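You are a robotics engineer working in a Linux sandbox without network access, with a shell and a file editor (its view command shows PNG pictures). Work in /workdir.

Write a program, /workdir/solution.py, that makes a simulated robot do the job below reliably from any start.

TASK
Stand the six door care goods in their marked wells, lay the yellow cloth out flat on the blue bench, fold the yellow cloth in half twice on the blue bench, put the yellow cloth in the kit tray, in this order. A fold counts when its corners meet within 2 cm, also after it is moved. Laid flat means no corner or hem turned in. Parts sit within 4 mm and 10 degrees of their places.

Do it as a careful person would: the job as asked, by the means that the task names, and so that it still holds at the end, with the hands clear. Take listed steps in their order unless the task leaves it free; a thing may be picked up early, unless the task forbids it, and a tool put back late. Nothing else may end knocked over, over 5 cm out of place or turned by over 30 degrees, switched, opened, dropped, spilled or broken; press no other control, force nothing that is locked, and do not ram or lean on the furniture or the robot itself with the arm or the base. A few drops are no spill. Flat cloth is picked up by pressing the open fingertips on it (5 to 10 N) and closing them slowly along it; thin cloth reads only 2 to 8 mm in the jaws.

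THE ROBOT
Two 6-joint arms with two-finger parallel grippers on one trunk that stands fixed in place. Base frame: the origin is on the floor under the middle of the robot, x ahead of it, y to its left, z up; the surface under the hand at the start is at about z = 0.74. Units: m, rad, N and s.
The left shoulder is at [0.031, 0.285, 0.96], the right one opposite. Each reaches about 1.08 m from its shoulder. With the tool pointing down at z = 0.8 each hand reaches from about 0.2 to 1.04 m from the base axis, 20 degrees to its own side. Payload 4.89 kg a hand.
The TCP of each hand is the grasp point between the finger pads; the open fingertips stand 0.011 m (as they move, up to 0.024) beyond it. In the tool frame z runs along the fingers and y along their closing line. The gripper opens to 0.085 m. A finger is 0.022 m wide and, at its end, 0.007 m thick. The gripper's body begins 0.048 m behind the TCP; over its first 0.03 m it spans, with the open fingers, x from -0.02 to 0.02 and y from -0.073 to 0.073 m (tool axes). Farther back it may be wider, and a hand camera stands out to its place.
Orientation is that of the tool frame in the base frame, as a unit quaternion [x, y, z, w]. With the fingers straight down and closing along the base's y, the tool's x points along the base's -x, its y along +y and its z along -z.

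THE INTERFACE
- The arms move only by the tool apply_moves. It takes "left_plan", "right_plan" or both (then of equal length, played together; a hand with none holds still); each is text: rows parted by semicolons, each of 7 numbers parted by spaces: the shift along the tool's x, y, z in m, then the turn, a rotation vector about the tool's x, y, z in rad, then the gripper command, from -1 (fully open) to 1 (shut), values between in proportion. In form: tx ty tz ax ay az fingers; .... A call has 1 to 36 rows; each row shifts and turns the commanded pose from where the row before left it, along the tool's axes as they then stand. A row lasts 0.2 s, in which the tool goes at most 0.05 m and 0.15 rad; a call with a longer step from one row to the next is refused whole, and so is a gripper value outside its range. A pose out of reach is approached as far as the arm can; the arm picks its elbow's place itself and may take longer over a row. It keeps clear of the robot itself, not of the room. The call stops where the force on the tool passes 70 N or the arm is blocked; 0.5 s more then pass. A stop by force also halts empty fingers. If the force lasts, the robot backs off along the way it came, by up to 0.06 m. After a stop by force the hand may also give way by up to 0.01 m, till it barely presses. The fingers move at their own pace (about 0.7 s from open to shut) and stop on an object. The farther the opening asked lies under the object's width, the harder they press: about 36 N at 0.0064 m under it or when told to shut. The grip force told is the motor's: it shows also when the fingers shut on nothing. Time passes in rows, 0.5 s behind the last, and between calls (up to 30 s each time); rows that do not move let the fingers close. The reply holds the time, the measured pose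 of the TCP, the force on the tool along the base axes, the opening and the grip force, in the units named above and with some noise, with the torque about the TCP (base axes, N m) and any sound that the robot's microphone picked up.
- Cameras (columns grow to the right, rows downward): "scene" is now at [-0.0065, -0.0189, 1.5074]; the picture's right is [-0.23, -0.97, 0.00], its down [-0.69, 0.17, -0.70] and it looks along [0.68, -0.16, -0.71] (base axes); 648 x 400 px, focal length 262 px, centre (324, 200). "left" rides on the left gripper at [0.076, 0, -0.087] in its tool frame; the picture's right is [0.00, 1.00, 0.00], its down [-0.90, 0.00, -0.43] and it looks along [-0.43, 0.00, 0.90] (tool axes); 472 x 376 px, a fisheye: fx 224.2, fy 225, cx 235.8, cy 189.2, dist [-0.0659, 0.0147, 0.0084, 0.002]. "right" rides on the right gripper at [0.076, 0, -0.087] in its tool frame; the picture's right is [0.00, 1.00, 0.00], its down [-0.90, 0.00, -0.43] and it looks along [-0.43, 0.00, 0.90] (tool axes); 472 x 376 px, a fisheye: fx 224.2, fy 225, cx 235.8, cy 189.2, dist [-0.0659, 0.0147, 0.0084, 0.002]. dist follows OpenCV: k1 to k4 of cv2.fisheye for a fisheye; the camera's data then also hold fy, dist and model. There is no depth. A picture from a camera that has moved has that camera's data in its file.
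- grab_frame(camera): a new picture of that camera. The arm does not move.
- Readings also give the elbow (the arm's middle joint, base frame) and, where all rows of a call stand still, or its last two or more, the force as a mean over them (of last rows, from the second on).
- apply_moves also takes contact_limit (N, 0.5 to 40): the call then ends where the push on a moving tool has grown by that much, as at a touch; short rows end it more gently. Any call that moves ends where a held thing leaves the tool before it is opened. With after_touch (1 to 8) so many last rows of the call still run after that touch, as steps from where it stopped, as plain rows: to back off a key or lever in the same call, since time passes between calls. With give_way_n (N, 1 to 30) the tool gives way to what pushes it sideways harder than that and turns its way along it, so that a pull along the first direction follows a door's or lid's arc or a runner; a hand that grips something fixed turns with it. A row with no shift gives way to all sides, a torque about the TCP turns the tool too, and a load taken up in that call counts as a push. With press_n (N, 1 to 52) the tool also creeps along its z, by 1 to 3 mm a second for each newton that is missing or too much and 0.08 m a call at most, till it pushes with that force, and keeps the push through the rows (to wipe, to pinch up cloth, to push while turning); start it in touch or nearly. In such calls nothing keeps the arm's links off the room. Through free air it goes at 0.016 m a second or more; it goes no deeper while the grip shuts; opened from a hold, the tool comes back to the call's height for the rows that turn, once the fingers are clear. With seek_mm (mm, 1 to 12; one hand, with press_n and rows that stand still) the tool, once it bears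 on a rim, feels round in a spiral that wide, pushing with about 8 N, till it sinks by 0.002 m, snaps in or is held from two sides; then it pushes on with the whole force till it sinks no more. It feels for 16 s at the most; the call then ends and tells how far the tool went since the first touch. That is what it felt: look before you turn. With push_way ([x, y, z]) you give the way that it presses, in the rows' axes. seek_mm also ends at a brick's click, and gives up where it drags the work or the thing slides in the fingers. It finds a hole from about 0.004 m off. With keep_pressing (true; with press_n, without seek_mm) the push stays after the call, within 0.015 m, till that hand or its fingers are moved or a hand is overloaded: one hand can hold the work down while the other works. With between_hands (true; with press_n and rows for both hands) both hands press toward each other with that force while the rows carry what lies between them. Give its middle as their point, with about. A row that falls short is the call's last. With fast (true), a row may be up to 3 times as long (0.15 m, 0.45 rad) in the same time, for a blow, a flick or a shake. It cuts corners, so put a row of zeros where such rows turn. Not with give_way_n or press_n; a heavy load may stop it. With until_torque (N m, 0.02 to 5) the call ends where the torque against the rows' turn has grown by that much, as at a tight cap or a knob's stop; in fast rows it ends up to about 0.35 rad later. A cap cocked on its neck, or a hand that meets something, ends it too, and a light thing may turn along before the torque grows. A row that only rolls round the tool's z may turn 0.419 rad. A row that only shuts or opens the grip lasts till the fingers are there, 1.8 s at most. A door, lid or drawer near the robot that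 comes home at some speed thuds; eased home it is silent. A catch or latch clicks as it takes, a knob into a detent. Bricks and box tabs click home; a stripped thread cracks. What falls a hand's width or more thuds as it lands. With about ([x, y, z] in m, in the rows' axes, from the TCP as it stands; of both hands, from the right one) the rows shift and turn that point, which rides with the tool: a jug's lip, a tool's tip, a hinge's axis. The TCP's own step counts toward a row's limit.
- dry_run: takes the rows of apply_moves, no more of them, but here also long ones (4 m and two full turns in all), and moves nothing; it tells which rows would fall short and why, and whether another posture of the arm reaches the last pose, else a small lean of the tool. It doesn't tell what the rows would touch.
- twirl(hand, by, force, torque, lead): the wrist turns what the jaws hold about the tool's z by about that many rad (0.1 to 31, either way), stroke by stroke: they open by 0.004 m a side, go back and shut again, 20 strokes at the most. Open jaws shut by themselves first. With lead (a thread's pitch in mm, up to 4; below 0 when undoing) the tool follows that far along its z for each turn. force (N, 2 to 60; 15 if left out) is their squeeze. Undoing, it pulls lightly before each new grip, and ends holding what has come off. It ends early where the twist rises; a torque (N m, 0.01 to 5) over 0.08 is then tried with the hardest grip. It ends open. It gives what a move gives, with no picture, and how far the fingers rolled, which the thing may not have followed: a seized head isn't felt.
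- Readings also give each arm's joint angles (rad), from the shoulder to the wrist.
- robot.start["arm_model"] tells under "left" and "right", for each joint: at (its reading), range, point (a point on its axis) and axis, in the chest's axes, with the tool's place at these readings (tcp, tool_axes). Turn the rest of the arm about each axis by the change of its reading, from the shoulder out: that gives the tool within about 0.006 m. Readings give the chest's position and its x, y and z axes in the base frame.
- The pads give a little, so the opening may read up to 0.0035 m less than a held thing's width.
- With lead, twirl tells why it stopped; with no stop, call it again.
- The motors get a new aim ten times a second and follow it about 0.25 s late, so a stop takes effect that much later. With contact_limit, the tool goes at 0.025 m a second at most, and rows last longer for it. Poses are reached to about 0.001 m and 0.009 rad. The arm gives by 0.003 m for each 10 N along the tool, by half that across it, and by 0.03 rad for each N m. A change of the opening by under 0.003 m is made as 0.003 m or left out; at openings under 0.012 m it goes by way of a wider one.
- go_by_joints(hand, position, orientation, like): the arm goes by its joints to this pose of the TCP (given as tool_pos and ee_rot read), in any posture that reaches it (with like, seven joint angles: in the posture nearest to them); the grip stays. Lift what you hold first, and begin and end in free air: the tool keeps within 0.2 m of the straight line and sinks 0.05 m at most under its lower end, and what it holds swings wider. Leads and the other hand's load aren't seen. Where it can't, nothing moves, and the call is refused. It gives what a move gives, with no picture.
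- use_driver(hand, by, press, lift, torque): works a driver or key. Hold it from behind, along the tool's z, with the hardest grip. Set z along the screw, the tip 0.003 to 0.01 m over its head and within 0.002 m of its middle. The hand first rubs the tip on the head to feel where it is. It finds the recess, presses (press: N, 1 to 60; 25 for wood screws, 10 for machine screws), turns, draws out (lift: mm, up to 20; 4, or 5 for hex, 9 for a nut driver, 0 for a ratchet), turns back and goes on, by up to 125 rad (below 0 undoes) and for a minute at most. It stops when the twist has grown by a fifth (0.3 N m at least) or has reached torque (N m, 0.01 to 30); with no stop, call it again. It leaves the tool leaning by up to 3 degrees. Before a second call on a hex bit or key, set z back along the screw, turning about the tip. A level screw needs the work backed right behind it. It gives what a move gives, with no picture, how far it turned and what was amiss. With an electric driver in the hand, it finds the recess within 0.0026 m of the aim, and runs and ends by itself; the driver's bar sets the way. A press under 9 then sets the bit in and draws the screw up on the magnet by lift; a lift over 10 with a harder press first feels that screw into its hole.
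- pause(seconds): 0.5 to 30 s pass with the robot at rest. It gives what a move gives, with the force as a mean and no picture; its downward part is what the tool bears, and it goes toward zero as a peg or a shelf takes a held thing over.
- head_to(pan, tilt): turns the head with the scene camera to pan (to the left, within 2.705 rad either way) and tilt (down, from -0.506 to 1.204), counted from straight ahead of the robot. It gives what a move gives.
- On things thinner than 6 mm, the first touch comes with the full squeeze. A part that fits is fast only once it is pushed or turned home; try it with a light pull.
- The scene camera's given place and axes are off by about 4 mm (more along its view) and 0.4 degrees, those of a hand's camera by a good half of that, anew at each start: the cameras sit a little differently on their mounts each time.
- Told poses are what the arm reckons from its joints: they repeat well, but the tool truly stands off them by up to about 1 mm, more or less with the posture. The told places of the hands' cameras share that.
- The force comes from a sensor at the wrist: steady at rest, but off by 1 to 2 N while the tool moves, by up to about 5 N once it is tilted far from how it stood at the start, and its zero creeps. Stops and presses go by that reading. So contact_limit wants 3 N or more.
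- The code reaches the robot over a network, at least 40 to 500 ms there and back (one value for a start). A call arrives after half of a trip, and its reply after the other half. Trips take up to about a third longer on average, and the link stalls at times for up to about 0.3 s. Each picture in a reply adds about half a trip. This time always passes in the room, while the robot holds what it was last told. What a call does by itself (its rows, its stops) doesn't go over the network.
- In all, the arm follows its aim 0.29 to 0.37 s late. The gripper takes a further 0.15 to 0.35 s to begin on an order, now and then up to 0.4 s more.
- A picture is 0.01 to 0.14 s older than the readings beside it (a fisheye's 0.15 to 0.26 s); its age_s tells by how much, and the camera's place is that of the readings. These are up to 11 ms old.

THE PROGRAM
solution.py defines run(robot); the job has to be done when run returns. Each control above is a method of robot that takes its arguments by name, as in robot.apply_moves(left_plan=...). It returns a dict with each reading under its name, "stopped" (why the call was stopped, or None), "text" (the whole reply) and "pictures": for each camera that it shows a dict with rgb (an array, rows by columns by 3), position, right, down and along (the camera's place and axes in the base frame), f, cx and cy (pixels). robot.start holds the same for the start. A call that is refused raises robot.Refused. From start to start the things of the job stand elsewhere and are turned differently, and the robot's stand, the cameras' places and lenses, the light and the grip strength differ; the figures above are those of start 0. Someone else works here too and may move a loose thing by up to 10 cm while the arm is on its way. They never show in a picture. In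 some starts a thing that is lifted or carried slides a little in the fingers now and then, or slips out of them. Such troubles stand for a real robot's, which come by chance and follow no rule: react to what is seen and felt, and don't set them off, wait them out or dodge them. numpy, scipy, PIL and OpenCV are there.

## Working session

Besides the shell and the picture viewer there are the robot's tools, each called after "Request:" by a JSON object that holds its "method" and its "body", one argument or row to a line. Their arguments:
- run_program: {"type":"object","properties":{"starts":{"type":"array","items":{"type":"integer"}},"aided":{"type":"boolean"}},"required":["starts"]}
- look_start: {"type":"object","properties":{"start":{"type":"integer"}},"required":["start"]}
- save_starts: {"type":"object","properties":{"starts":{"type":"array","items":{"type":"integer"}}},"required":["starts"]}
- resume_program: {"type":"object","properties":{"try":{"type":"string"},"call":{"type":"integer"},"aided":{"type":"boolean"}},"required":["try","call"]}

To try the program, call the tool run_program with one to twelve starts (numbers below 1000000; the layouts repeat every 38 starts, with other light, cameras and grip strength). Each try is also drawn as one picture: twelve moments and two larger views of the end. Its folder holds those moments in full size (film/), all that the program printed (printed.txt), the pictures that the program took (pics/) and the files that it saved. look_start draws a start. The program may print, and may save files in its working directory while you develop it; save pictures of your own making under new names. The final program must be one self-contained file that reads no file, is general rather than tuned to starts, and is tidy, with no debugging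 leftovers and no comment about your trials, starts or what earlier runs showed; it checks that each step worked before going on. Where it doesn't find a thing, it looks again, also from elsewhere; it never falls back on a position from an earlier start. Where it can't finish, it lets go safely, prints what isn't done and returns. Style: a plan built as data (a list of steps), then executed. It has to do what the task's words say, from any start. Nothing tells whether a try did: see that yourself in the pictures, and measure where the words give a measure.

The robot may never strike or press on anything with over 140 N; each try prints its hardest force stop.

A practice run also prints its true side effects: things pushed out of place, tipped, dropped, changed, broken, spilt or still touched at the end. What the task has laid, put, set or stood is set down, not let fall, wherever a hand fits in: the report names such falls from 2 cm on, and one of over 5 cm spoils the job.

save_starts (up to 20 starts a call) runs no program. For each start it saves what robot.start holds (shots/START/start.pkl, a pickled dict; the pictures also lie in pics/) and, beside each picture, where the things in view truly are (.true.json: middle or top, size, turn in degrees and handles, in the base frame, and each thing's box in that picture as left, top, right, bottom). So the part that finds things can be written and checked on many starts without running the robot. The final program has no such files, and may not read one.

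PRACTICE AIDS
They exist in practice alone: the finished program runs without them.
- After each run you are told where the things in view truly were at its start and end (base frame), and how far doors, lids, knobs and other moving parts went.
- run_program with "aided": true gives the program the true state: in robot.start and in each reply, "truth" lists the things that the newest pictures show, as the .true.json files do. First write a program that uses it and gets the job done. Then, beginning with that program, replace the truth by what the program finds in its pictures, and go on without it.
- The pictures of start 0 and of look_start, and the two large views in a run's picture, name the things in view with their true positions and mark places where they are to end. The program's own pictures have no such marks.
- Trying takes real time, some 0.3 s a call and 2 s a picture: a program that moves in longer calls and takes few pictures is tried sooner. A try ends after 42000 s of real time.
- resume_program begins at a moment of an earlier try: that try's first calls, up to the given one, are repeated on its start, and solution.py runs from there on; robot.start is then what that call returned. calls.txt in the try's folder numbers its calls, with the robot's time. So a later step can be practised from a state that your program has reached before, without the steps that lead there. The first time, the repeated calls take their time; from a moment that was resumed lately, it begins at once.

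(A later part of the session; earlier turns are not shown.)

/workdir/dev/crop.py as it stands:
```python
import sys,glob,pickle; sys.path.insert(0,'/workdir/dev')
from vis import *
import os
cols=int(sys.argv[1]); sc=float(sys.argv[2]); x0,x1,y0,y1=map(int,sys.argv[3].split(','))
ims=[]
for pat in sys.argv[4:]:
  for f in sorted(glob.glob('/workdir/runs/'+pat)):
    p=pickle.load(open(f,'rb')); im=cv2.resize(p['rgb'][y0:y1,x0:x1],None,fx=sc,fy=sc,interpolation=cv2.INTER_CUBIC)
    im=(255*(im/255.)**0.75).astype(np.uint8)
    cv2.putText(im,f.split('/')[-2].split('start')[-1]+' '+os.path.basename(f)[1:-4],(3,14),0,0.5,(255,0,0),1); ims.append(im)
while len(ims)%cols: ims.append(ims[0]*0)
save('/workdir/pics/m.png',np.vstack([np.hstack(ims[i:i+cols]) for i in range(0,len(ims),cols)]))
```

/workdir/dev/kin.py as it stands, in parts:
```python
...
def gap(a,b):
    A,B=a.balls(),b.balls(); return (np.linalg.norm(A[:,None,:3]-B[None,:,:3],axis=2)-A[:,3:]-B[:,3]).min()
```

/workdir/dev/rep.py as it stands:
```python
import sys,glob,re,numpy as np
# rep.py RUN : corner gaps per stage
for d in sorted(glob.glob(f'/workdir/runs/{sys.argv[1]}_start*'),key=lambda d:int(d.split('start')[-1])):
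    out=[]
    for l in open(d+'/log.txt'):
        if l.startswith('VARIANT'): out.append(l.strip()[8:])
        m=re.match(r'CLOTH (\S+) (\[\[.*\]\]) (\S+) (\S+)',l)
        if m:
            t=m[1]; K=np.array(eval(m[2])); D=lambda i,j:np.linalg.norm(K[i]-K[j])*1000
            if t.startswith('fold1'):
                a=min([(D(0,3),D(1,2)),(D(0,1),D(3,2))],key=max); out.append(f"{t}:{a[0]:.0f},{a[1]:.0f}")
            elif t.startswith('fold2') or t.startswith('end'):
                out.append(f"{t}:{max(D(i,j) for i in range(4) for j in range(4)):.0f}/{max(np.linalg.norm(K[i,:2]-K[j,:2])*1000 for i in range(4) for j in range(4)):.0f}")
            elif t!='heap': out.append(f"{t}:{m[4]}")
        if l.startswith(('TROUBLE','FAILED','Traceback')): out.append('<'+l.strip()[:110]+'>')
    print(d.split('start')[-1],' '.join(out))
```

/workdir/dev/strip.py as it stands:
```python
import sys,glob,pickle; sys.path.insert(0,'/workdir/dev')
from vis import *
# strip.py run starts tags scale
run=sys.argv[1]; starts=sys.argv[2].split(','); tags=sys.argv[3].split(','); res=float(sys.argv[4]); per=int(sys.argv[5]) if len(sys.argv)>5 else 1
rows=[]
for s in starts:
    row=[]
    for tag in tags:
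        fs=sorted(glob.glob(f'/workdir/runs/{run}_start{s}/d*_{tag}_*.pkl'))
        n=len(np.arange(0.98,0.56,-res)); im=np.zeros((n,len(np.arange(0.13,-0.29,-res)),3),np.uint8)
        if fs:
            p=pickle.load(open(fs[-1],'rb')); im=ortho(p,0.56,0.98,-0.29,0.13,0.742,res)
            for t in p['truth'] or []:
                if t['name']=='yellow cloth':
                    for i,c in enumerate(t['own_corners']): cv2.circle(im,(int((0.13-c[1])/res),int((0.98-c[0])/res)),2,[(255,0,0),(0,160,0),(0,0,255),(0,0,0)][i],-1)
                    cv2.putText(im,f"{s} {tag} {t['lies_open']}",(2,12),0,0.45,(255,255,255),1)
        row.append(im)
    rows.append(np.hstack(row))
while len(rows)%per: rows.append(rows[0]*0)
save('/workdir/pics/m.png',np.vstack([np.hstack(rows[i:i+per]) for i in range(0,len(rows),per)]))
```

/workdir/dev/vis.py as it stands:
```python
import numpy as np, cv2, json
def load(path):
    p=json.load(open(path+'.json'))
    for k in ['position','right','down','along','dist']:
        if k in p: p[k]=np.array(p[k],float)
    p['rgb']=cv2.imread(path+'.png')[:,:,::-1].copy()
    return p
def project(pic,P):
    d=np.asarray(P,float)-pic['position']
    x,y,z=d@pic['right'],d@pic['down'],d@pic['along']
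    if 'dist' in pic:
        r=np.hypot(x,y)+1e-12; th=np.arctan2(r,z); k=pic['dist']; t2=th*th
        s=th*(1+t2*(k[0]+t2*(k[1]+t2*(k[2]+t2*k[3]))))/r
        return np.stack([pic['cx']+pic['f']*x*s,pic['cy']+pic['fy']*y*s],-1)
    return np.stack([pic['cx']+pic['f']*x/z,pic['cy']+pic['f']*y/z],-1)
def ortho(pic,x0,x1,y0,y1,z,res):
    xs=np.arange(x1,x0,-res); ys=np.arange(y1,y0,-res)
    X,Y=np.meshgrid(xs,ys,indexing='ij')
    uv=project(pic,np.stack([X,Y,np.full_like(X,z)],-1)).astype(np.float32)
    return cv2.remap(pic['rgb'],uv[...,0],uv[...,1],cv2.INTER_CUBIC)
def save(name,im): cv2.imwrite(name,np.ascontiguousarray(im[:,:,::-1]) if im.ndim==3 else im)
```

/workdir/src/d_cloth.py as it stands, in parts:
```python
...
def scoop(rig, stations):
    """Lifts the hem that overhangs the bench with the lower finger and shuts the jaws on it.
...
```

Request:
{"method": "run_program", "body": {
  "starts": [2,4,5,8,10,12,13,21,27,31,34,36],
  "aided": true
}}

```text
start 2: the program ran to its end; ended at 180 s after 83 calls; force stops 0; side effects: polishing cloth on the floor; picture: runs/017_start2/film.png
truly, at the start (base frame, m): white wax stick middle [0.797, 0.242, 0.767], turned -97.0 degrees; beige wax stick middle [0.739, 0.277, 0.767], turned 25.0 degrees; red wax stick middle [0.671, 0.471, 0.767], turned -143.0 degrees; brown wax stick middle [0.745, 0.168, 0.767], turned -6.0 degrees; door oil bottle middle [0.844, 0.196, 0.78], turned -95.0 degrees; green wax tin middle [0.771, 0.427, 0.757], turned 77.0 degrees; yellow cloth middle [0.795, -0.069, 0.755], its own corners [[0.709, -0.049, 0.741], [0.695, -0.117, 0.749], [0.876, -0.064, 0.741], [0.849, 0.038, 0.748]], 32% lying open; blue bench top [0.84, -0.08, 0.74], turned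 -90.0 degrees; kit tray top [0.762, -0.33, 0.746], turned -90.0 degrees; kit tray middle [0.795, -0.33, 0.755], turned -90.0 degrees
truly, at the end (base frame, m): white wax stick middle [0.797, 0.242, 0.767], turned -97.0 degrees; beige wax stick middle [0.739, 0.277, 0.767], turned 25.0 degrees; red wax stick middle [0.671, 0.471, 0.767], turned -143.0 degrees; brown wax stick middle [0.745, 0.168, 0.767], turned -6.0 degrees; door oil bottle middle [0.844, 0.196, 0.78], turned -95.0 degrees; green wax tin middle [0.771, 0.427, 0.757], turned 77.0 degrees; yellow cloth middle [0.595, 0.061, 0.01], its own corners [[0.64, -0.079, 0.001], [0.488, 0.124, 0.007], [0.481, 0.056, 0.002], [0.714, 0.037, 0.017]], 36% lying open; blue bench top [0.84, -0.08, 0.74], turned -90.0 degrees; kit tray top [0.761, -0.425, 0.746], turned -89.0 degrees; care kit leaflet middle [0.99, 0.298, 0.873], turned -89.0 degrees

start 4: the program ran to its end; ended at 382 s after 153 calls; force stops 0; side effects: none; picture: runs/017_start4/film.png
truly, at the start (base frame, m): white wax stick middle [0.82, 0.347, 0.767], turned -83.0 degrees; beige wax stick middle [0.751, 0.383, 0.767], turned -8.0 degrees; red wax stick middle [0.736, 0.305, 0.767], turned -149.0 degrees; brown wax stick middle [0.804, 0.265, 0.767], turned -114.0 degrees; door oil bottle middle [0.752, 0.456, 0.78], turned 20.0 degrees; green wax tin middle [0.677, 0.27, 0.757], turned 14.0 degrees; yellow cloth middle [0.811, -0.033, 0.755], its own corners [[0.724, 0.029, 0.741], [0.707, -0.053, 0.749], [0.887, -0.078, 0.741], [0.89, 0.059, 0.741]], 36% lying open; blue bench top [0.84, -0.08, 0.74], turned -90.0 degrees; kit tray top [0.762, -0.33, 0.746], turned -90.0 degrees; care kit leaflet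 middle [0.954, 0.301, 0.873], turned -91.0 degrees; kit tray middle [0.795, -0.33, 0.755], turned -90.0 degrees
truly, at the end (base frame, m): white wax stick middle [0.82, 0.347, 0.767], turned -83.0 degrees; beige wax stick middle [0.751, 0.383, 0.767], turned -8.0 degrees; red wax stick middle [0.736, 0.305, 0.767], turned -149.0 degrees; door oil bottle middle [0.752, 0.456, 0.78], turned 20.0 degrees; green wax tin middle [0.677, 0.27, 0.757], turned 14.0 degrees; yellow cloth middle [0.766, -0.328, 0.749], its own corners [[0.7, -0.254, 0.749], [0.697, -0.257, 0.749], [0.698, -0.258, 0.75], [0.701, -0.255, 0.748]], 25% lying open; blue bench top [0.84, -0.08, 0.74], turned -90.0 degrees; kit tray top [0.761, -0.334, 0.746], turned -91.0 degrees; kit tray middle [0.794, -0.334, 0.755], turned -91.0 degrees; care kit leaflet middle [0.954, 0.301, 0.873], turned -91.0 degrees

start 5: the program ran to its end; ended at 280 s after 137 calls; force stops 0; side effects: none; picture: runs/017_start5/film.png
truly, at the start (base frame, m): white wax stick middle [0.793, 0.209, 0.767], turned -104.0 degrees; beige wax stick middle [0.789, 0.348, 0.767], turned -106.0 degrees; red wax stick middle [0.678, 0.265, 0.767], turned 48.0 degrees; brown wax stick middle [0.823, 0.45, 0.767], turned -98.0 degrees; door oil bottle middle [0.838, 0.254, 0.78], turned 2.0 degrees; green wax tin middle [0.717, 0.356, 0.757], turned -126.0 degrees; yellow cloth middle [0.799, -0.073, 0.757], its own corners [[0.697, -0.037, 0.741], [0.706, -0.121, 0.749], [0.876, -0.061, 0.741], [0.825, 0.031, 0.741]], 30% lying open; blue bench top [0.84, -0.08, 0.74], turned -90.0 degrees; kit tray top [0.762, -0.33, 0.746], turned -90.0 degrees; kit tray middle [0.795, -0.33, 0.755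], turned -90.0 degrees
truly, at the end (base frame, m): white wax stick middle [0.793, 0.209, 0.767], turned -104.0 degrees; beige wax stick middle [0.789, 0.348, 0.767], turned -106.0 degrees; red wax stick middle [0.678, 0.265, 0.767], turned 48.0 degrees; brown wax stick middle [0.823, 0.45, 0.767], turned -98.0 degrees; door oil bottle middle [0.838, 0.254, 0.78], turned 2.0 degrees; green wax tin middle [0.717, 0.356, 0.757], turned -126.0 degrees; yellow cloth middle [0.668, -0.108, 0.743], its own corners [[0.608, 0.035, 0.745], [0.62, -0.241, 0.741], [0.597, -0.255, 0.741], [0.603, 0.041, 0.741]], 49% lying open; blue bench top [0.84, -0.08, 0.74], turned -90.0 degrees; kit tray top [0.762, -0.426, 0.746], turned -89.0 degrees; kit tray middle [0.795, -0.426, 0.755], turned -89.0 degrees

start 8: the program ran to its end; ended at 161 s after 58 calls; force stops 0; side effects: none; picture: runs/017_start8/film.png
truly, at the start (base frame, m): white wax stick middle [0.834, 0.462, 0.767], turned 29.0 degrees; beige wax stick middle [0.702, 0.337, 0.767], turned -79.0 degrees; red wax stick middle [0.672, 0.289, 0.767], turned 105.0 degrees; brown wax stick middle [0.823, 0.19, 0.767], turned 12.0 degrees; door oil bottle middle [0.8, 0.385, 0.78], turned -54.0 degrees; green wax tin middle [0.725, 0.161, 0.757], turned -67.0 degrees; yellow cloth middle [0.853, -0.085, 0.758], its own corners [[0.762, -0.021, 0.748], [0.752, -0.105, 0.745], [0.945, -0.111, 0.741], [0.87, -0.01, 0.745]], 30% lying open; blue bench top [0.84, -0.08, 0.74], turned -90.0 degrees; kit tray top [0.762, -0.33, 0.746], turned -90.0 degrees; care kit leaflet middle [0.985, 0.295, 0.873], turned -92.0 degrees; kit tray middle [0.795, -0.33, 0.755], turned -90.0 degrees
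truly, at the end (base frame, m): white wax stick middle [0.834, 0.462, 0.767], turned 29.0 degrees; beige wax stick middle [0.702, 0.337, 0.767], turned -79.0 degrees; red wax stick middle [0.672, 0.289, 0.767], turned 105.0 degrees; brown wax stick middle [0.823, 0.19, 0.767], turned 12.0 degrees; door oil bottle middle [0.8, 0.385, 0.78], turned -54.0 degrees; green wax tin middle [0.725, 0.161, 0.757], turned -67.0 degrees; yellow cloth middle [0.772, -0.055, 0.752], its own corners [[0.668, -0.151, 0.755], [0.612, -0.004, 0.743], [0.771, -0.083, 0.746], [0.849, -0.135, 0.747]], 48% lying open; blue bench top [0.84, -0.08, 0.74], turned -90.0 degrees; kit tray top [0.762, -0.426, 0.746], turned -89.0 degrees; care kit leaflet middle [0.985, 0.295, 0.873], turned -92.0 degrees; kit tray middle [0.795, -0.426, 0.755], turned -89.0 degrees

start 10: the program ran to its end; ended at 377 s after 184 calls; force stops 0; side effects: none; picture: runs/017_start10/film.png
truly, at the start (base frame, m): white wax stick middle [0.806, 0.315, 0.767], turned 145.0 degrees; beige wax stick middle [0.769, 0.24, 0.767], turned -91.0 degrees; red wax stick middle [0.794, 0.16, 0.767], turned -28.0 degrees; brown wax stick middle [0.762, 0.352, 0.767], turned 165.0 degrees; door oil bottle middle [0.703, 0.177, 0.78], turned -31.0 degrees; green wax tin middle [0.731, 0.41, 0.757], turned 13.0 degrees; yellow cloth middle [0.808, -0.048, 0.755], its own corners [[0.723, 0.003, 0.741], [0.705, -0.078, 0.751], [0.885, -0.07, 0.741], [0.923, 0.024, 0.741]], 31% lying open; blue bench top [0.84, -0.08, 0.74], turned -90.0 degrees; kit tray top [0.762, -0.33, 0.746], turned -90.0 degrees; kit tray middle [0.795, -0.33, 0.755], turned -90.0 degrees; care kit leaflet middle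 [0.987, 0.3, 0.873], turned -90.0 degrees
truly, at the end (base frame, m): white wax stick middle [0.806, 0.315, 0.767], turned 145.0 degrees; red wax stick middle [0.794, 0.16, 0.767], turned -28.0 degrees; brown wax stick middle [0.762, 0.352, 0.767], turned 165.0 degrees; door oil bottle middle [0.703, 0.177, 0.78], turned -31.0 degrees; green wax tin middle [0.731, 0.41, 0.757], turned 13.0 degrees; yellow cloth middle [0.758, -0.325, 0.75], its own corners [[0.718, -0.235, 0.747], [0.701, -0.253, 0.749], [0.691, -0.251, 0.747], [0.717, -0.234, 0.749]], 27% lying open; blue bench top [0.84, -0.08, 0.74], turned -90.0 degrees; kit tray top [0.763, -0.331, 0.746], turned -91.0 degrees; kit tray middle [0.796, -0.331, 0.755], turned -91.0 degrees; care kit leaflet middle [0.987, 0.3, 0.873], turned -90.0 degrees

start 12: the program ran to its end; ended at 204 s after 89 calls; force stops 0; side effects: none; picture: runs/017_start12/film.png
truly, at the start (base frame, m): white wax stick middle [0.758, 0.427, 0.767], turned -10.0 degrees; beige wax stick middle [0.708, 0.171, 0.767], turned 99.0 degrees; red wax stick middle [0.846, 0.144, 0.767], turned -57.0 degrees; brown wax stick middle [0.829, 0.437, 0.767], turned -154.0 degrees; door oil bottle middle [0.848, 0.195, 0.78], turned -13.0 degrees; green wax tin middle [0.711, 0.279, 0.757], turned -48.0 degrees; yellow cloth middle [0.838, -0.074, 0.755], its own corners [[0.781, -0.032, 0.741], [0.746, -0.087, 0.75], [0.926, -0.108, 0.741], [0.862, 0.012, 0.741]], 27% lying open; blue bench top [0.84, -0.08, 0.74], turned -90.0 degrees; kit tray top [0.762, -0.33, 0.746], turned -90.0 degrees; kit tray middle [0.795, -0.33, 0.755], turned -90.0 degrees
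truly, at the end (base frame, m): white wax stick middle [0.758, 0.427, 0.767], turned -10.0 degrees; beige wax stick middle [0.708, 0.171, 0.767], turned 99.0 degrees; red wax stick middle [0.846, 0.144, 0.767], turned -57.0 degrees; brown wax stick middle [0.829, 0.437, 0.767], turned -154.0 degrees; door oil bottle middle [0.848, 0.195, 0.78], turned -13.0 degrees; green wax tin middle [0.711, 0.279, 0.757], turned -48.0 degrees; yellow cloth middle [0.753, -0.083, 0.742], its own corners [[0.611, 0.06, 0.741], [0.609, -0.213, 0.741], [0.844, -0.233, 0.742], [0.852, 0.061, 0.754]], 87% lying open; blue bench top [0.84, -0.08, 0.74], turned -90.0 degrees; kit tray top [0.762, -0.427, 0.746], turned -89.0 degrees; care kit leaflet middle [0.987, 0.3, 0.873], turned -90.0 degrees; kit tray middle [0.795, -0.427, 0.755], turned -89.0 degrees

start 13: the program ran to its end; ended at 337 s after 159 calls; force stops 0; side effects: none; picture: runs/017_start13/film.png
truly, at the start (base frame, m): white wax stick middle [0.761, 0.402, 0.767], turned 139.0 degrees; beige wax stick middle [0.81, 0.428, 0.767], turned 87.0 degrees; red wax stick middle [0.682, 0.432, 0.767], turned 37.0 degrees; brown wax stick middle [0.777, 0.187, 0.767], turned -73.0 degrees; door oil bottle middle [0.68, 0.171, 0.78], turned -125.0 degrees; green wax tin middle [0.81, 0.283, 0.757], turned -81.0 degrees; yellow cloth middle [0.832, -0.074, 0.758], its own corners [[0.752, -0.033, 0.741], [0.743, -0.12, 0.75], [0.918, -0.076, 0.741], [0.824, -0.001, 0.741]], 26% lying open; blue bench top [0.84, -0.08, 0.74], turned -90.0 degrees; kit tray top [0.762, -0.33, 0.746], turned -90.0 degrees; kit tray middle [0.795, -0.33, 0.755], turned -90.0 degrees
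truly, at the end (base frame, m): white wax stick middle [0.761, 0.402, 0.767], turned 139.0 degrees; beige wax stick middle [0.81, 0.428, 0.767], turned 87.0 degrees; red wax stick middle [0.682, 0.432, 0.767], turned 37.0 degrees; brown wax stick middle [0.777, 0.187, 0.767], turned -73.0 degrees; door oil bottle middle [0.68, 0.171, 0.78], turned -125.0 degrees; green wax tin middle [0.81, 0.283, 0.757], turned -81.0 degrees; yellow cloth middle [0.764, -0.339, 0.753], its own corners [[0.685, -0.27, 0.747], [0.692, -0.259, 0.751], [0.701, -0.256, 0.75], [0.783, -0.391, 0.747]], 26% lying open; blue bench top [0.84, -0.08, 0.74], turned -90.0 degrees; kit tray top [0.764, -0.333, 0.746], turned -91.0 degrees; kit tray middle [0.797, -0.334, 0.755], turned -91.0 degrees; care kit leaflet middle [0.988, 0.305, 0.873], turned -89.0 degrees

start 21: the program ran to its end; ended at 223 s after 104 calls; force stops 0; side effects: none; picture: runs/017_start21/film.png
truly, at the start (base frame, m): white wax stick middle [0.797, 0.252, 0.767], turned -62.0 degrees; beige wax stick middle [0.763, 0.301, 0.767], turned 130.0 degrees; red wax stick middle [0.709, 0.142, 0.767], turned 124.0 degrees; brown wax stick middle [0.818, 0.4, 0.767], turned -175.0 degrees; door oil bottle middle [0.663, 0.226, 0.78], turned 128.0 degrees; green wax tin middle [0.833, 0.324, 0.757], turned 124.0 degrees; yellow cloth middle [0.898, -0.076, 0.756], its own corners [[0.82, 0.005, 0.741], [0.789, -0.06, 0.75], [0.973, -0.118, 0.741], [0.972, -0.004, 0.747]], 32% lying open; blue bench top [0.84, -0.08, 0.74], turned -90.0 degrees; kit tray top [0.762, -0.33, 0.746], turned -90.0 degrees; kit tray middle [0.795, -0.33, 0.755], turned -90.0 degrees
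truly, at the end (base frame, m): white wax stick middle [0.797, 0.252, 0.767], turned -62.0 degrees; beige wax stick middle [0.763, 0.301, 0.767], turned 130.0 degrees; red wax stick middle [0.709, 0.142, 0.767], turned 124.0 degrees; brown wax stick middle [0.818, 0.4, 0.767], turned -175.0 degrees; door oil bottle middle [0.663, 0.226, 0.78], turned 128.0 degrees; green wax tin middle [0.833, 0.324, 0.757], turned 124.0 degrees; yellow cloth middle [0.662, -0.087, 0.742], its own corners [[0.596, 0.063, 0.741], [0.591, -0.232, 0.741], [0.593, -0.234, 0.741], [0.603, 0.054, 0.742]], 50% lying open; blue bench top [0.84, -0.08, 0.74], turned -90.0 degrees; kit tray top [0.761, -0.426, 0.746], turned -89.0 degrees; kit tray middle [0.794, -0.425, 0.755], turned -89.0 degrees

start 27: the program ran to its end; ended at 309 s after 141 calls; force stops 0; side effects: none; picture: runs/017_start27/film.png
truly, at the start (base frame, m): white wax stick middle [0.811, 0.25, 0.767], turned -149.0 degrees; beige wax stick middle [0.669, 0.294, 0.767], turned -56.0 degrees; red wax stick middle [0.661, 0.146, 0.767], turned -128.0 degrees; brown wax stick middle [0.736, 0.448, 0.767], turned -40.0 degrees; door oil bottle middle [0.822, 0.178, 0.78], turned 3.0 degrees; green wax tin middle [0.727, 0.149, 0.757], turned -30.0 degrees; yellow cloth middle [0.847, -0.071, 0.757], its own corners [[0.784, 0.017, 0.741], [0.748, -0.043, 0.748], [0.925, -0.131, 0.742], [0.91, -0.011, 0.741]], 30% lying open; blue bench top [0.84, -0.08, 0.74], turned -90.0 degrees; kit tray top [0.762, -0.33, 0.746], turned -90.0 degrees; care kit leaflet middle [0.985, 0.299, 0.873], turned -91.0 degrees; kit tray middle [0.795, -0.33, 0.755], turned -90.0 degrees
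truly, at the end (base frame, m): beige wax stick middle [0.669, 0.294, 0.767], turned -56.0 degrees; red wax stick middle [0.661, 0.146, 0.767], turned -128.0 degrees; brown wax stick middle [0.736, 0.448, 0.767], turned -40.0 degrees; door oil bottle middle [0.822, 0.178, 0.78], turned 3.0 degrees; green wax tin middle [0.727, 0.149, 0.757], turned -30.0 degrees; yellow cloth middle [0.761, -0.318, 0.753], its own corners [[0.694, -0.26, 0.747], [0.678, -0.267, 0.747], [0.68, -0.26, 0.747], [0.677, -0.279, 0.747]], 25% lying open; blue bench top [0.84, -0.08, 0.74], turned -90.0 degrees; kit tray top [0.762, -0.329, 0.746], turned -91.0 degrees; kit tray middle [0.795, -0.33, 0.755], turned -91.0 degrees; care kit leaflet middle [0.985, 0.299, 0.873], turned -91.0 degrees

start 31: the program ran to its end; ended at 76 s after 36 calls; force stops 0; side effects: polishing cloth is still touched; picture: runs/017_start31/film.png
truly, at the start (base frame, m): white wax stick middle [0.758, 0.448, 0.767], turned 41.0 degrees; beige wax stick middle [0.775, 0.409, 0.767], turned -103.0 degrees; red wax stick middle [0.719, 0.202, 0.767], turned -3.0 degrees; brown wax stick middle [0.855, 0.272, 0.767], turned -145.0 degrees; door oil bottle middle [0.721, 0.34, 0.78], turned 164.0 degrees; green wax tin middle [0.755, 0.135, 0.757], turned 110.0 degrees; yellow cloth middle [0.811, -0.044, 0.757], its own corners [[0.753, 0.03, 0.741], [0.703, -0.043, 0.749], [0.891, -0.089, 0.741], [0.907, 0.017, 0.741]], 30% lying open; blue bench top [0.84, -0.08, 0.74], turned -90.0 degrees; kit tray top [0.762, -0.33, 0.746], turned -90.0 degrees; care kit leaflet middle [0.987, 0.3, 0.873], turned -90.0 degrees; kit tray middle [0.795, -0.33, 0.755], turned -90.0 degrees
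truly, at the end (base frame, m): white wax stick middle [0.758, 0.448, 0.767], turned 41.0 degrees; beige wax stick middle [0.775, 0.409, 0.767], turned -103.0 degrees; red wax stick middle [0.719, 0.202, 0.767], turned -3.0 degrees; brown wax stick middle [0.855, 0.272, 0.767], turned -145.0 degrees; door oil bottle middle [0.721, 0.34, 0.78], turned 164.0 degrees; green wax tin middle [0.755, 0.135, 0.757], turned 110.0 degrees; yellow cloth middle [0.711, -0.012, 0.75], its own corners [[0.773, -0.013, 0.743], [0.571, -0.003, 0.749], [0.645, 0.046, 0.741], [0.867, 0.022, 0.786]], 41% lying open; blue bench top [0.84, -0.08, 0.74], turned -90.0 degrees; kit tray top [0.762, -0.428, 0.746], turned -89.0 degrees; kit tray middle [0.795, -0.428, 0.755], turned -89.0 degrees; care kit leaflet middle [0.987, 0.3, 0.873], turned -90.0 degrees

start 34: the program ran to its end; ended at 342 s after 150 calls; force stops 0; side effects: none; picture: runs/017_start34/film.png
truly, at the start (base frame, m): white wax stick middle [0.85, 0.197, 0.767], turned -69.0 degrees; beige wax stick middle [0.775, 0.277, 0.767], turned -51.0 degrees; red wax stick middle [0.781, 0.346, 0.767], turned 54.0 degrees; brown wax stick middle [0.834, 0.407, 0.767], turned -148.0 degrees; door oil bottle middle [0.793, 0.48, 0.78], turned -118.0 degrees; green wax tin middle [0.7, 0.231, 0.757], turned 163.0 degrees; yellow cloth middle [0.838, -0.032, 0.758], its own corners [[0.741, 0.013, 0.746], [0.749, -0.064, 0.756], [0.927, -0.053, 0.741], [0.854, 0.054, 0.741]], 27% lying open; blue bench top [0.84, -0.08, 0.74], turned -90.0 degrees; kit tray top [0.762, -0.33, 0.746], turned -90.0 degrees; kit tray middle [0.795, -0.33, 0.755], turned -90.0 degrees
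truly, at the end (base frame, m): white wax stick middle [0.85, 0.197, 0.767], turned -69.0 degrees; beige wax stick middle [0.775, 0.277, 0.767], turned -51.0 degrees; red wax stick middle [0.781, 0.346, 0.767], turned 54.0 degrees; brown wax stick middle [0.834, 0.407, 0.767], turned -148.0 degrees; door oil bottle middle [0.793, 0.48, 0.78], turned -118.0 degrees; green wax tin middle [0.7, 0.231, 0.757], turned 163.0 degrees; yellow cloth middle [0.763, -0.33, 0.753], its own corners [[0.701, -0.253, 0.752], [0.692, -0.256, 0.748], [0.687, -0.257, 0.749], [0.784, -0.372, 0.747]], 25% lying open; blue bench top [0.84, -0.08, 0.74], turned -90.0 degrees; kit tray top [0.763, -0.333, 0.746], turned -91.0 degrees; kit tray middle [0.796, -0.334, 0.755], turned -91.0 degrees; care kit leaflet middle [0.987, 0.3, 0.873], turned -90.0 degrees

start 36: the program ran to its end; ended at 260 s after 113 calls; force stops 0; side effects: none; picture: runs/017_start36/film.png
truly, at the start (base frame, m): white wax stick middle [0.725, 0.39, 0.767], turned 84.0 degrees; beige wax stick middle [0.661, 0.415, 0.767], turned -130.0 degrees; red wax stick middle [0.844, 0.344, 0.767], turned -139.0 degrees; brown wax stick middle [0.7, 0.229, 0.767], turned -139.0 degrees; door oil bottle middle [0.786, 0.442, 0.78], turned 154.0 degrees; green wax tin middle [0.768, 0.329, 0.757], turned -34.0 degrees; yellow cloth middle [0.875, -0.027, 0.755], its own corners [[0.805, 0.032, 0.741], [0.779, -0.057, 0.75], [0.972, -0.076, 0.741], [0.909, 0.049, 0.742]], 29% lying open; blue bench top [0.84, -0.08, 0.74], turned -90.0 degrees; kit tray top [0.762, -0.33, 0.746], turned -90.0 degrees; kit tray middle [0.795, -0.33, 0.755], turned -90.0 degrees
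truly, at the end (base frame, m): white wax stick middle [0.725, 0.39, 0.767], turned 84.0 degrees; beige wax stick middle [0.661, 0.415, 0.767], turned -130.0 degrees; red wax stick middle [0.844, 0.344, 0.767], turned -139.0 degrees; brown wax stick middle [0.7, 0.229, 0.767], turned -139.0 degrees; door oil bottle middle [0.786, 0.442, 0.78], turned 154.0 degrees; green wax tin middle [0.768, 0.329, 0.757], turned -34.0 degrees; yellow cloth middle [0.669, -0.081, 0.742], its own corners [[0.596, 0.064, 0.741], [0.605, -0.232, 0.741], [0.602, -0.232, 0.742], [0.598, 0.063, 0.742]], 50% lying open; blue bench top [0.84, -0.08, 0.74], turned -90.0 degrees; kit tray top [0.762, -0.427, 0.746], turned -89.0 degrees; kit tray middle [0.795, -0.426, 0.755], turned -89.0 degrees; care kit leaflet middle [0.987, 0.3, 0.873], turned -90.0 degrees
```

```bash
cd /workdir
python dev/rep.py 017; python dev/strip.py 017 2,4,5,8,10,12,13,21,27,31,34,36 heap,r1,r2,r3,r4 0.0025 2
```

```text
2 0 0.02 r1:0.45 r2:0.82 r3:1.0 fold1:139,69 <FAILED the cloth is not in view>
4 1 0.035 r1:0.41 r2:0.74 r3:0.98 fold1:6,3 fold1p:13,4 fold1p:14,3 fold1p:14,3 hang2:0.1 fold2:9/9 fold2p:9/9 fold2p:9/9 fold2p:9/9 end:5/4
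5 2 0.02 r1:0.63 r2:0.85 r3:0.96 r4:0.96 fold1:9,27 fold1p:9,26 fold1p:9,27 fold1p:9,27 <FAILED a hand has no cloth>
8 3 0.035 r1:0.4 r2:0.45 r3:0.39 r4:0.48 <FAILED not flat>
10 4 0.02 r1:0.66 r2:0.88 r3:0.9 r4:0.9 fold1:1,4 fold1p:2,6 fold1p:1,5 fold1p:1,6 hang2:0.12 fold2:42/42 fold2p:43/43 fold2p:42/41 fold2p:43/43 end:31/31
12 5 0.035 r1:0.58 r2:0.81 r3:0.96 r4:0.87 <FAILED not flat>
13 6 0.02 r1:0.65 r2:0.89 <TROUBLE stopped in row 2 (right hand): the held thing left the tool; the commanded pose is now the measured on> r3:0.99 fold1:1,10 fold1p:2,11 fold1p:5,12 fold1p:6,13 hang2:0.12 fold2:21/21 fold2p:21/21 fold2p:20/20 fold2p:22/22 end:160/160
21 7 0.035 r1:0.44 r2:0.89 r3:1.0 fold1:11,3 fold1p:11,2 fold1p:11,3 fold1p:11,3 <FAILED a hand has no cloth>
27 8 0.02 r1:0.55 r2:0.97 fold1:6,4 fold1p:5,7 fold1p:5,7 fold1p:5,7 hang2:0.13 fold2:28/28 fold2p:28/28 fold2p:28/28 fold2p:28/28 end:25/25
31 9 0.035 r1:0.6 <TROUBLE a hand has no cloth> <FAILED a hand has no cloth>
34 10 0.02 r1:0.53 r2:0.8 r3:0.98 fold1:2,6 fold1p:3,6 fold1p:4,6 fold1p:4,6 hang2:0.1 fold2:32/32 fold2p:32/32 end:150/150
36 11 0.035 r1:0.63 r2:0.91 r3:0.99 fold1:2,3 fold1p:2,2 fold1p:2,3 fold1p:2,3 <FAILED a hand has no cloth>
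```

View /workdir/pics/m.png

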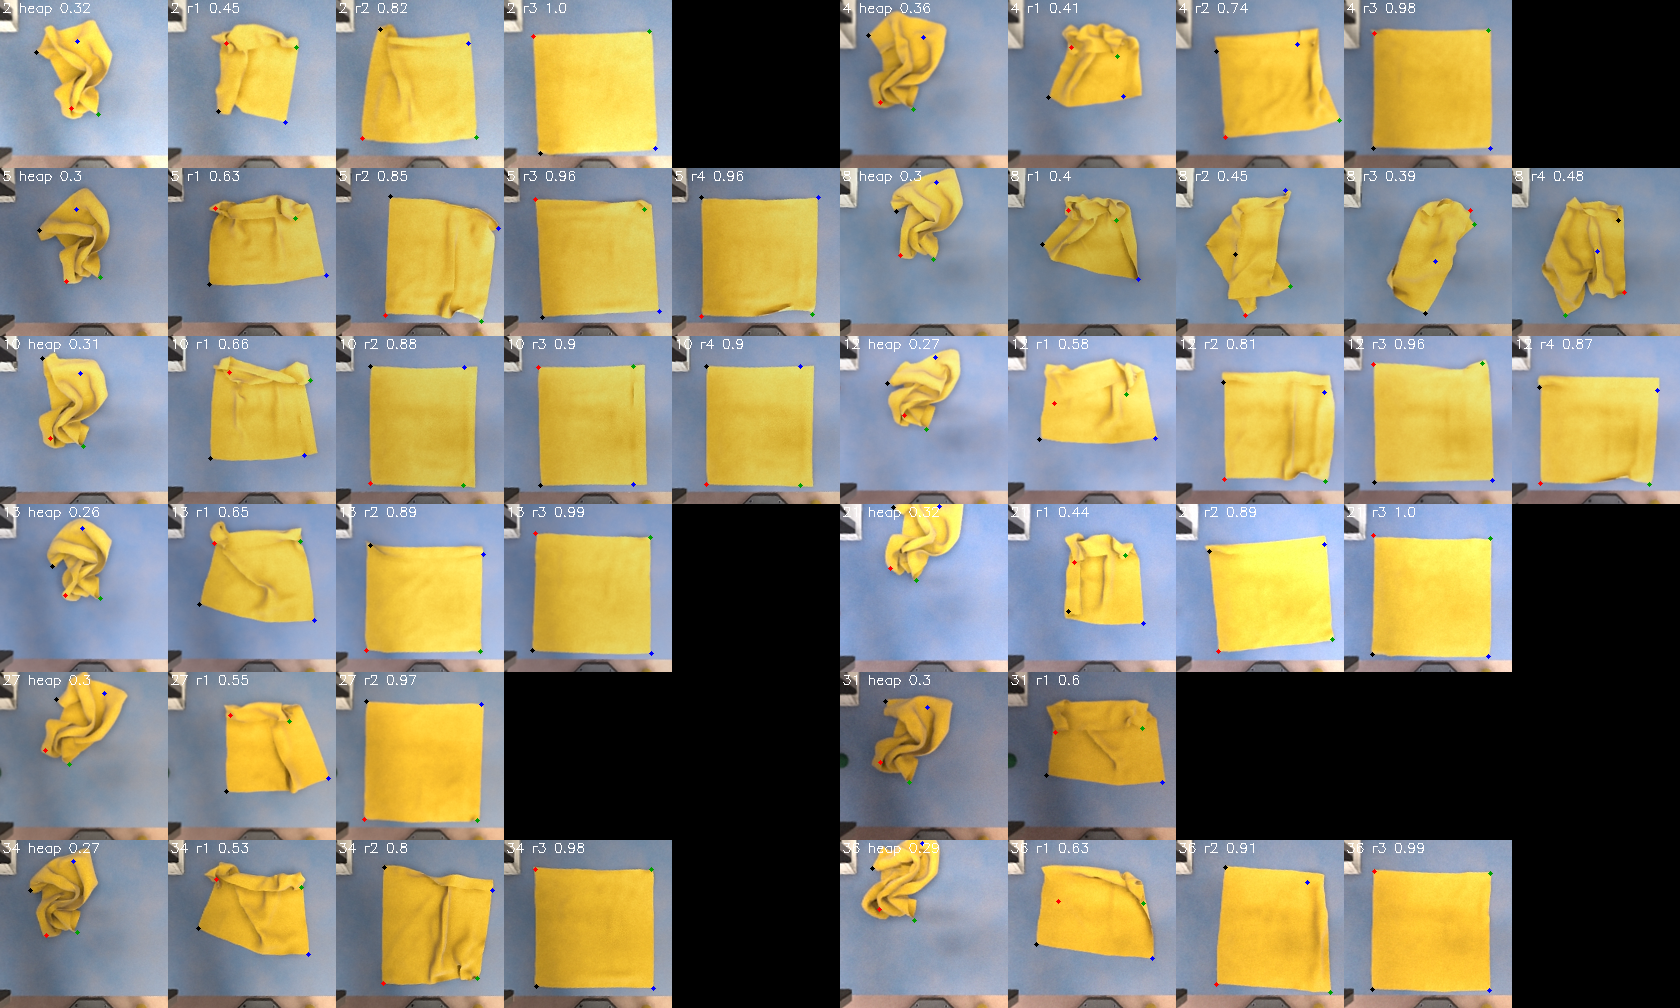

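```bash
cd /workdir; for s in 21 36 27; do echo "#### $s"; sed -n '/== fold1$/,/== fold2$/p' runs/017_start$s/log.txt | grep -v "^  t=" | cut -c1-190; done; echo; sed -n '/== gf1/,/== fold1$/p' runs/017_start2/log.txt | cut -c1-200 | tail -16; python dev/crop.py 5 1.0 60,412,0,300 '017_start21/d*fold1p*' '017_start27/d*fold1p*' '017_start27/d*hang2*' '017_start27/d*fold2_*' '017_start10/d*hang2*' '017_start10/d*fold2_*' '017_start34/d*hang2*' '017_start34/d*fold2_*' '017_start13/d*hang2*' '017_start13/d*fold2_*' '017_start4/d*fold2_*'
```

```text
#### 21
== fold1
CLOTH fold1 [[0.602, 0.06, 0.741], [0.603, -0.233, 0.741], [0.606, -0.234, 0.741], [0.61, 0.052, 0.742]] 0.754 0.51
OUTLINE area 0.501 len [0.1445 0.2941 0.1451 0.2928] blunt [0.0017 0.0045 0.0018 0.0044] waves [0.0033 0.0027 0.0013 0.0011] corners [[0.602, 0.057], [0.747, 0.06], [0.747, -0.234], [0.602, 
== fold1p
CLOTH fold1p [[0.596, 0.062, 0.741], [0.594, -0.233, 0.741], [0.596, -0.234, 0.741], [0.603, 0.054, 0.742]] 0.754 0.52
OUTLINE area 0.494 len [0.1422 0.2903 0.1434 0.2951] blunt [0.0019 0.0025 0.0007 0.0052] waves [0.0035 0.0023 0.0013 0.001 ] corners [[0.595, 0.059], [0.737, 0.057], [0.736, -0.233], [0.592,
CLOTH fold1p [[0.596, 0.063, 0.741], [0.592, -0.232, 0.741], [0.594, -0.234, 0.741], [0.603, 0.054, 0.742]] 0.754 0.51
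OUTLINE area 0.486 len [0.1426 0.2877 0.1387 0.2958] blunt [0.0016 0.0027 0.0003 0.0068] waves [0.0034 0.0061 0.0022 0.0009] corners [[0.596, 0.059], [0.738, 0.055], [0.729, -0.232], [0.59, 
CLOTH fold1p [[0.596, 0.063, 0.741], [0.591, -0.232, 0.741], [0.593, -0.234, 0.741], [0.603, 0.054, 0.742]] 0.754 0.5
OUTLINE area 0.481 len [0.142  0.2867 0.1366 0.2959] blunt [0.0016 0.0027 0.0005 0.0068] waves [0.0033 0.0071 0.0022 0.0014] corners [[0.596, 0.059], [0.738, 0.055], [0.726, -0.232], [0.589,
FAILED a hand has no cloth
== gfail
#### 36
== fold1
CLOTH fold1 [[0.602, 0.064, 0.741], [0.604, -0.23, 0.741], [0.601, -0.23, 0.742], [0.604, 0.063, 0.742]] 0.746 0.5
OUTLINE area 0.516 len [0.1471 0.2994 0.146  0.2944] blunt [0.0024 0.0033 0.0028 0.0006] waves [0.0014 0.0017 0.0014 0.0026] corners [[0.607, 0.065], [0.754, 0.068], [0.753, -0.231], [0.607,
== fold1p
CLOTH fold1p [[0.597, 0.064, 0.741], [0.604, -0.232, 0.741], [0.602, -0.231, 0.742], [0.599, 0.063, 0.742]] 0.747 0.5
OUTLINE area 0.509 len [0.1444 0.2952 0.1459 0.2965] blunt [0.003  0.0012 0.0021 0.0001] waves [0.0016 0.0038 0.0013 0.0016] corners [[0.601, 0.065], [0.745, 0.068], [0.752, -0.227], [0.606,
CLOTH fold1p [[0.596, 0.064, 0.741], [0.605, -0.232, 0.741], [0.602, -0.231, 0.742], [0.598, 0.063, 0.742]] 0.749 0.5
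OUTLINE area 0.505 len [0.1416 0.2951 0.1468 0.2965] blunt [0.0026 0.0006 0.0023 0.001 ] waves [0.0014 0.0045 0.0011 0.0017] corners [[0.601, 0.065], [0.743, 0.069], [0.753, -0.226], [0.606,
CLOTH fold1p [[0.596, 0.064, 0.741], [0.605, -0.232, 0.741], [0.602, -0.232, 0.742], [0.598, 0.063, 0.742]] 0.75 0.5
OUTLINE area 0.502 len [0.1398 0.2947 0.1471 0.2964] blunt [0.0029 0.0005 0.0025 0.0006] waves [0.0016 0.006  0.0011 0.002 ] corners [[0.601, 0.065], [0.74, 0.069], [0.753, -0.226], [0.606, 
FAILED a hand has no cloth
== gfail
#### 27
== fold1
CLOTH fold1 [[0.603, 0.06, 0.743], [0.596, -0.232, 0.742], [0.592, -0.23, 0.742], [0.597, 0.06, 0.741]] 0.753 0.51
OUTLINE area 0.505 len [0.1438 0.297  0.1456 0.2929] blunt [0.0035 0.0031 0.0023 0.0039] waves [0.0019 0.0013 0.0013 0.0017] corners [[0.603, 0.061], [0.747, 0.058], [0.737, -0.239], [0.592,
== fold1p
CLOTH fold1p [[0.583, 0.059, 0.74], [0.58, -0.234, 0.74], [0.577, -0.233, 0.734], [0.579, 0.06, 0.738]] 0.751 0.51
OUTLINE area 0.495 len [0.1402 0.2912 0.1435 0.2955] blunt [0.0051 0.0001 0.0005 0.0047] waves [0.0016 0.0029 0.0009 0.0018] corners [[0.583, 0.061], [0.723, 0.055], [0.719, -0.236], [0.576,
CLOTH fold1p [[0.581, 0.059, 0.736], [0.577, -0.235, 0.739], [0.575, -0.233, 0.733], [0.577, 0.059, 0.733]] 0.751 0.5
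OUTLINE area 0.489 len [0.1376 0.2915 0.143  0.2957] blunt [0.0054 0.0003 0.0004 0.0054] waves [0.0009 0.0028 0.0016 0.0016] corners [[0.582, 0.06], [0.72, 0.055], [0.717, -0.236], [0.574, -
CLOTH fold1p [[0.578, 0.059, 0.735], [0.575, -0.235, 0.737], [0.573, -0.233, 0.731], [0.575, 0.059, 0.731]] 0.751 0.5
OUTLINE area 0.482 len [0.1378 0.2907 0.139  0.2967] blunt [0.0062 0.0007 0.0005 0.0039] waves [0.001  0.0038 0.001  0.0031] corners [[0.579, 0.061], [0.717, 0.055], [0.713, -0.236], [0.574,
CLOTH hang2 [[0.572, -0.015, 0.789], [0.525, 0.013, 0.822], [0.524, 0.017, 0.824], [0.569, -0.016, 0.774]] 0.923 0.13
== fold2

  t=145.8 l [0.5307 0.0273 0.7479] e1.2 w=0.0505 g=0.1 F=[1.4, -1.6, -1.7] r [ 0.5325 -0.2346  0.7482] e0.9 w=0.0502 g=0.1 F=[1.1, 1.1, 0.1]   (5s)
  t=147.4 l [0.5789 0.0271 0.7464] e1.1 w=0.0505 g=0.0 F=[0.7, -1.7, -1.6] r [ 0.5775 -0.2337  0.7456] e0.7 w=0.0502 g=0.0 F=[0.2, 0.7, -0.3]   (6s)
  t=148.9 l [0.5773 0.027  0.7684] e0.5 w=0.0505 g=0.1 F=[1.2, -2.1, -2.6] r [ 0.5775 -0.2339  0.7687] e0.6 w=0.0502 g=0.1 F=[1.0, 0.3, -0.6]   (8s)
  t=151.2 l [0.5654 0.027  0.7526] e0.4 w=0.0087 g=22.3 F=[1.1, -1.5, -2.1] r [ 0.5653 -0.2342  0.7527] e0.3 w=0.0015 g=22.2 F=[1.6, 0.4, 1.8]   (18s)
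  t=153.3 l [0.5654 0.027  0.7526] e0.0 w=0.0087 g=21.8 F=[1.4, -1.5, -1.8]   (17s)
  t=154.5 l [0.558  0.0275 0.7798] e0.5 w=0.0087 g=21.4 F=[0.7, -2.2, -2.4] r [ 0.5583 -0.2338  0.7797] e0.3 w=0.0015 g=21.6 F=[1.3, 0.5, 0.3]   (12s)
  t=157.4 l [0.7002 0.0404 1.0944] e0.5 w=0.0095 g=21.3 F=[0.1, -0.5, -0.1] r [ 0.7007 -0.2203  1.0939] e0.7 w=0.0015 g=21.7 F=[-0.2, -0.4, 0.8]   (28s)
  t=161.8 l [0.7992 0.0403 0.8188] e0.8 w=0.0095 g=21.6 F=[-0.2, -0.6, 0.0] r [ 0.7983 -0.2226  0.8176] e3.0 w=0.0015 g=22.1 F=[-0.4, -1.0, 0.9]   (43s)
  t=163.7 l [0.8618 0.0406 0.8135] e0.5 w=0.0095 g=21.7 F=[-0.4, -0.4, -0.3] r [ 0.8618 -0.2202  0.8145] e0.6 w=0.0015 g=21.4 F=[0.1, -0.9, 0.5]   (18s)
  t=166.1 l [0.7384 0.0406 0.8824] e1.2 w=0.0091 g=22.0 F=[0.7, -1.1, -0.8] r [ 0.7377 -0.2215  0.8821] e1.1 w=0.0015 g=21.4 F=[1.0, 0.3, 0.9]   (20s)
BELOW [0.6011 0.062 ] [ 0.6042 -0.2306]
  t=169.9 l [0.5995 0.0458 0.7671] e1.1 w=0.0087 g=21.5 F=[1.3, -1.1, -1.7] r [ 0.6013 -0.2138  0.7677] e1.1 w=0.0015 g=21.6 F=[0.9, 0.8, -0.2]   (26s)
  t=171.8 l [0.5996 0.0457 0.7672] e0.2 w=0.0125 g=1.5 F=[1.4, -1.2, -1.6] r [ 0.6014 -0.2139  0.7676] e0.2 w=0.0118 g=0.1 F=[1.0, 1.0, -0.3]   (11s)
  t=173.5 l [0.5544 0.0454 0.7895] e0.6 w=0.0125 g=1.7 F=[1.6, -1.8, -2.4] r [ 0.5567 -0.2146  0.791 ] e0.7 w=0.0118 g=0.0 F=[1.6, 1.2, -0.2]   (9s)
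  t=176.5 l [0.5775 0.0561 0.9239] e0.5 w=0.0129 g=2.4 F=[-0.4, -0.7, -0.7] r [ 0.5774 -0.2237  0.9234] e0.7 w=0.0118 g=0.1 F=[-0.1, -0.3, 1.3]   (17s)
== fold1
```

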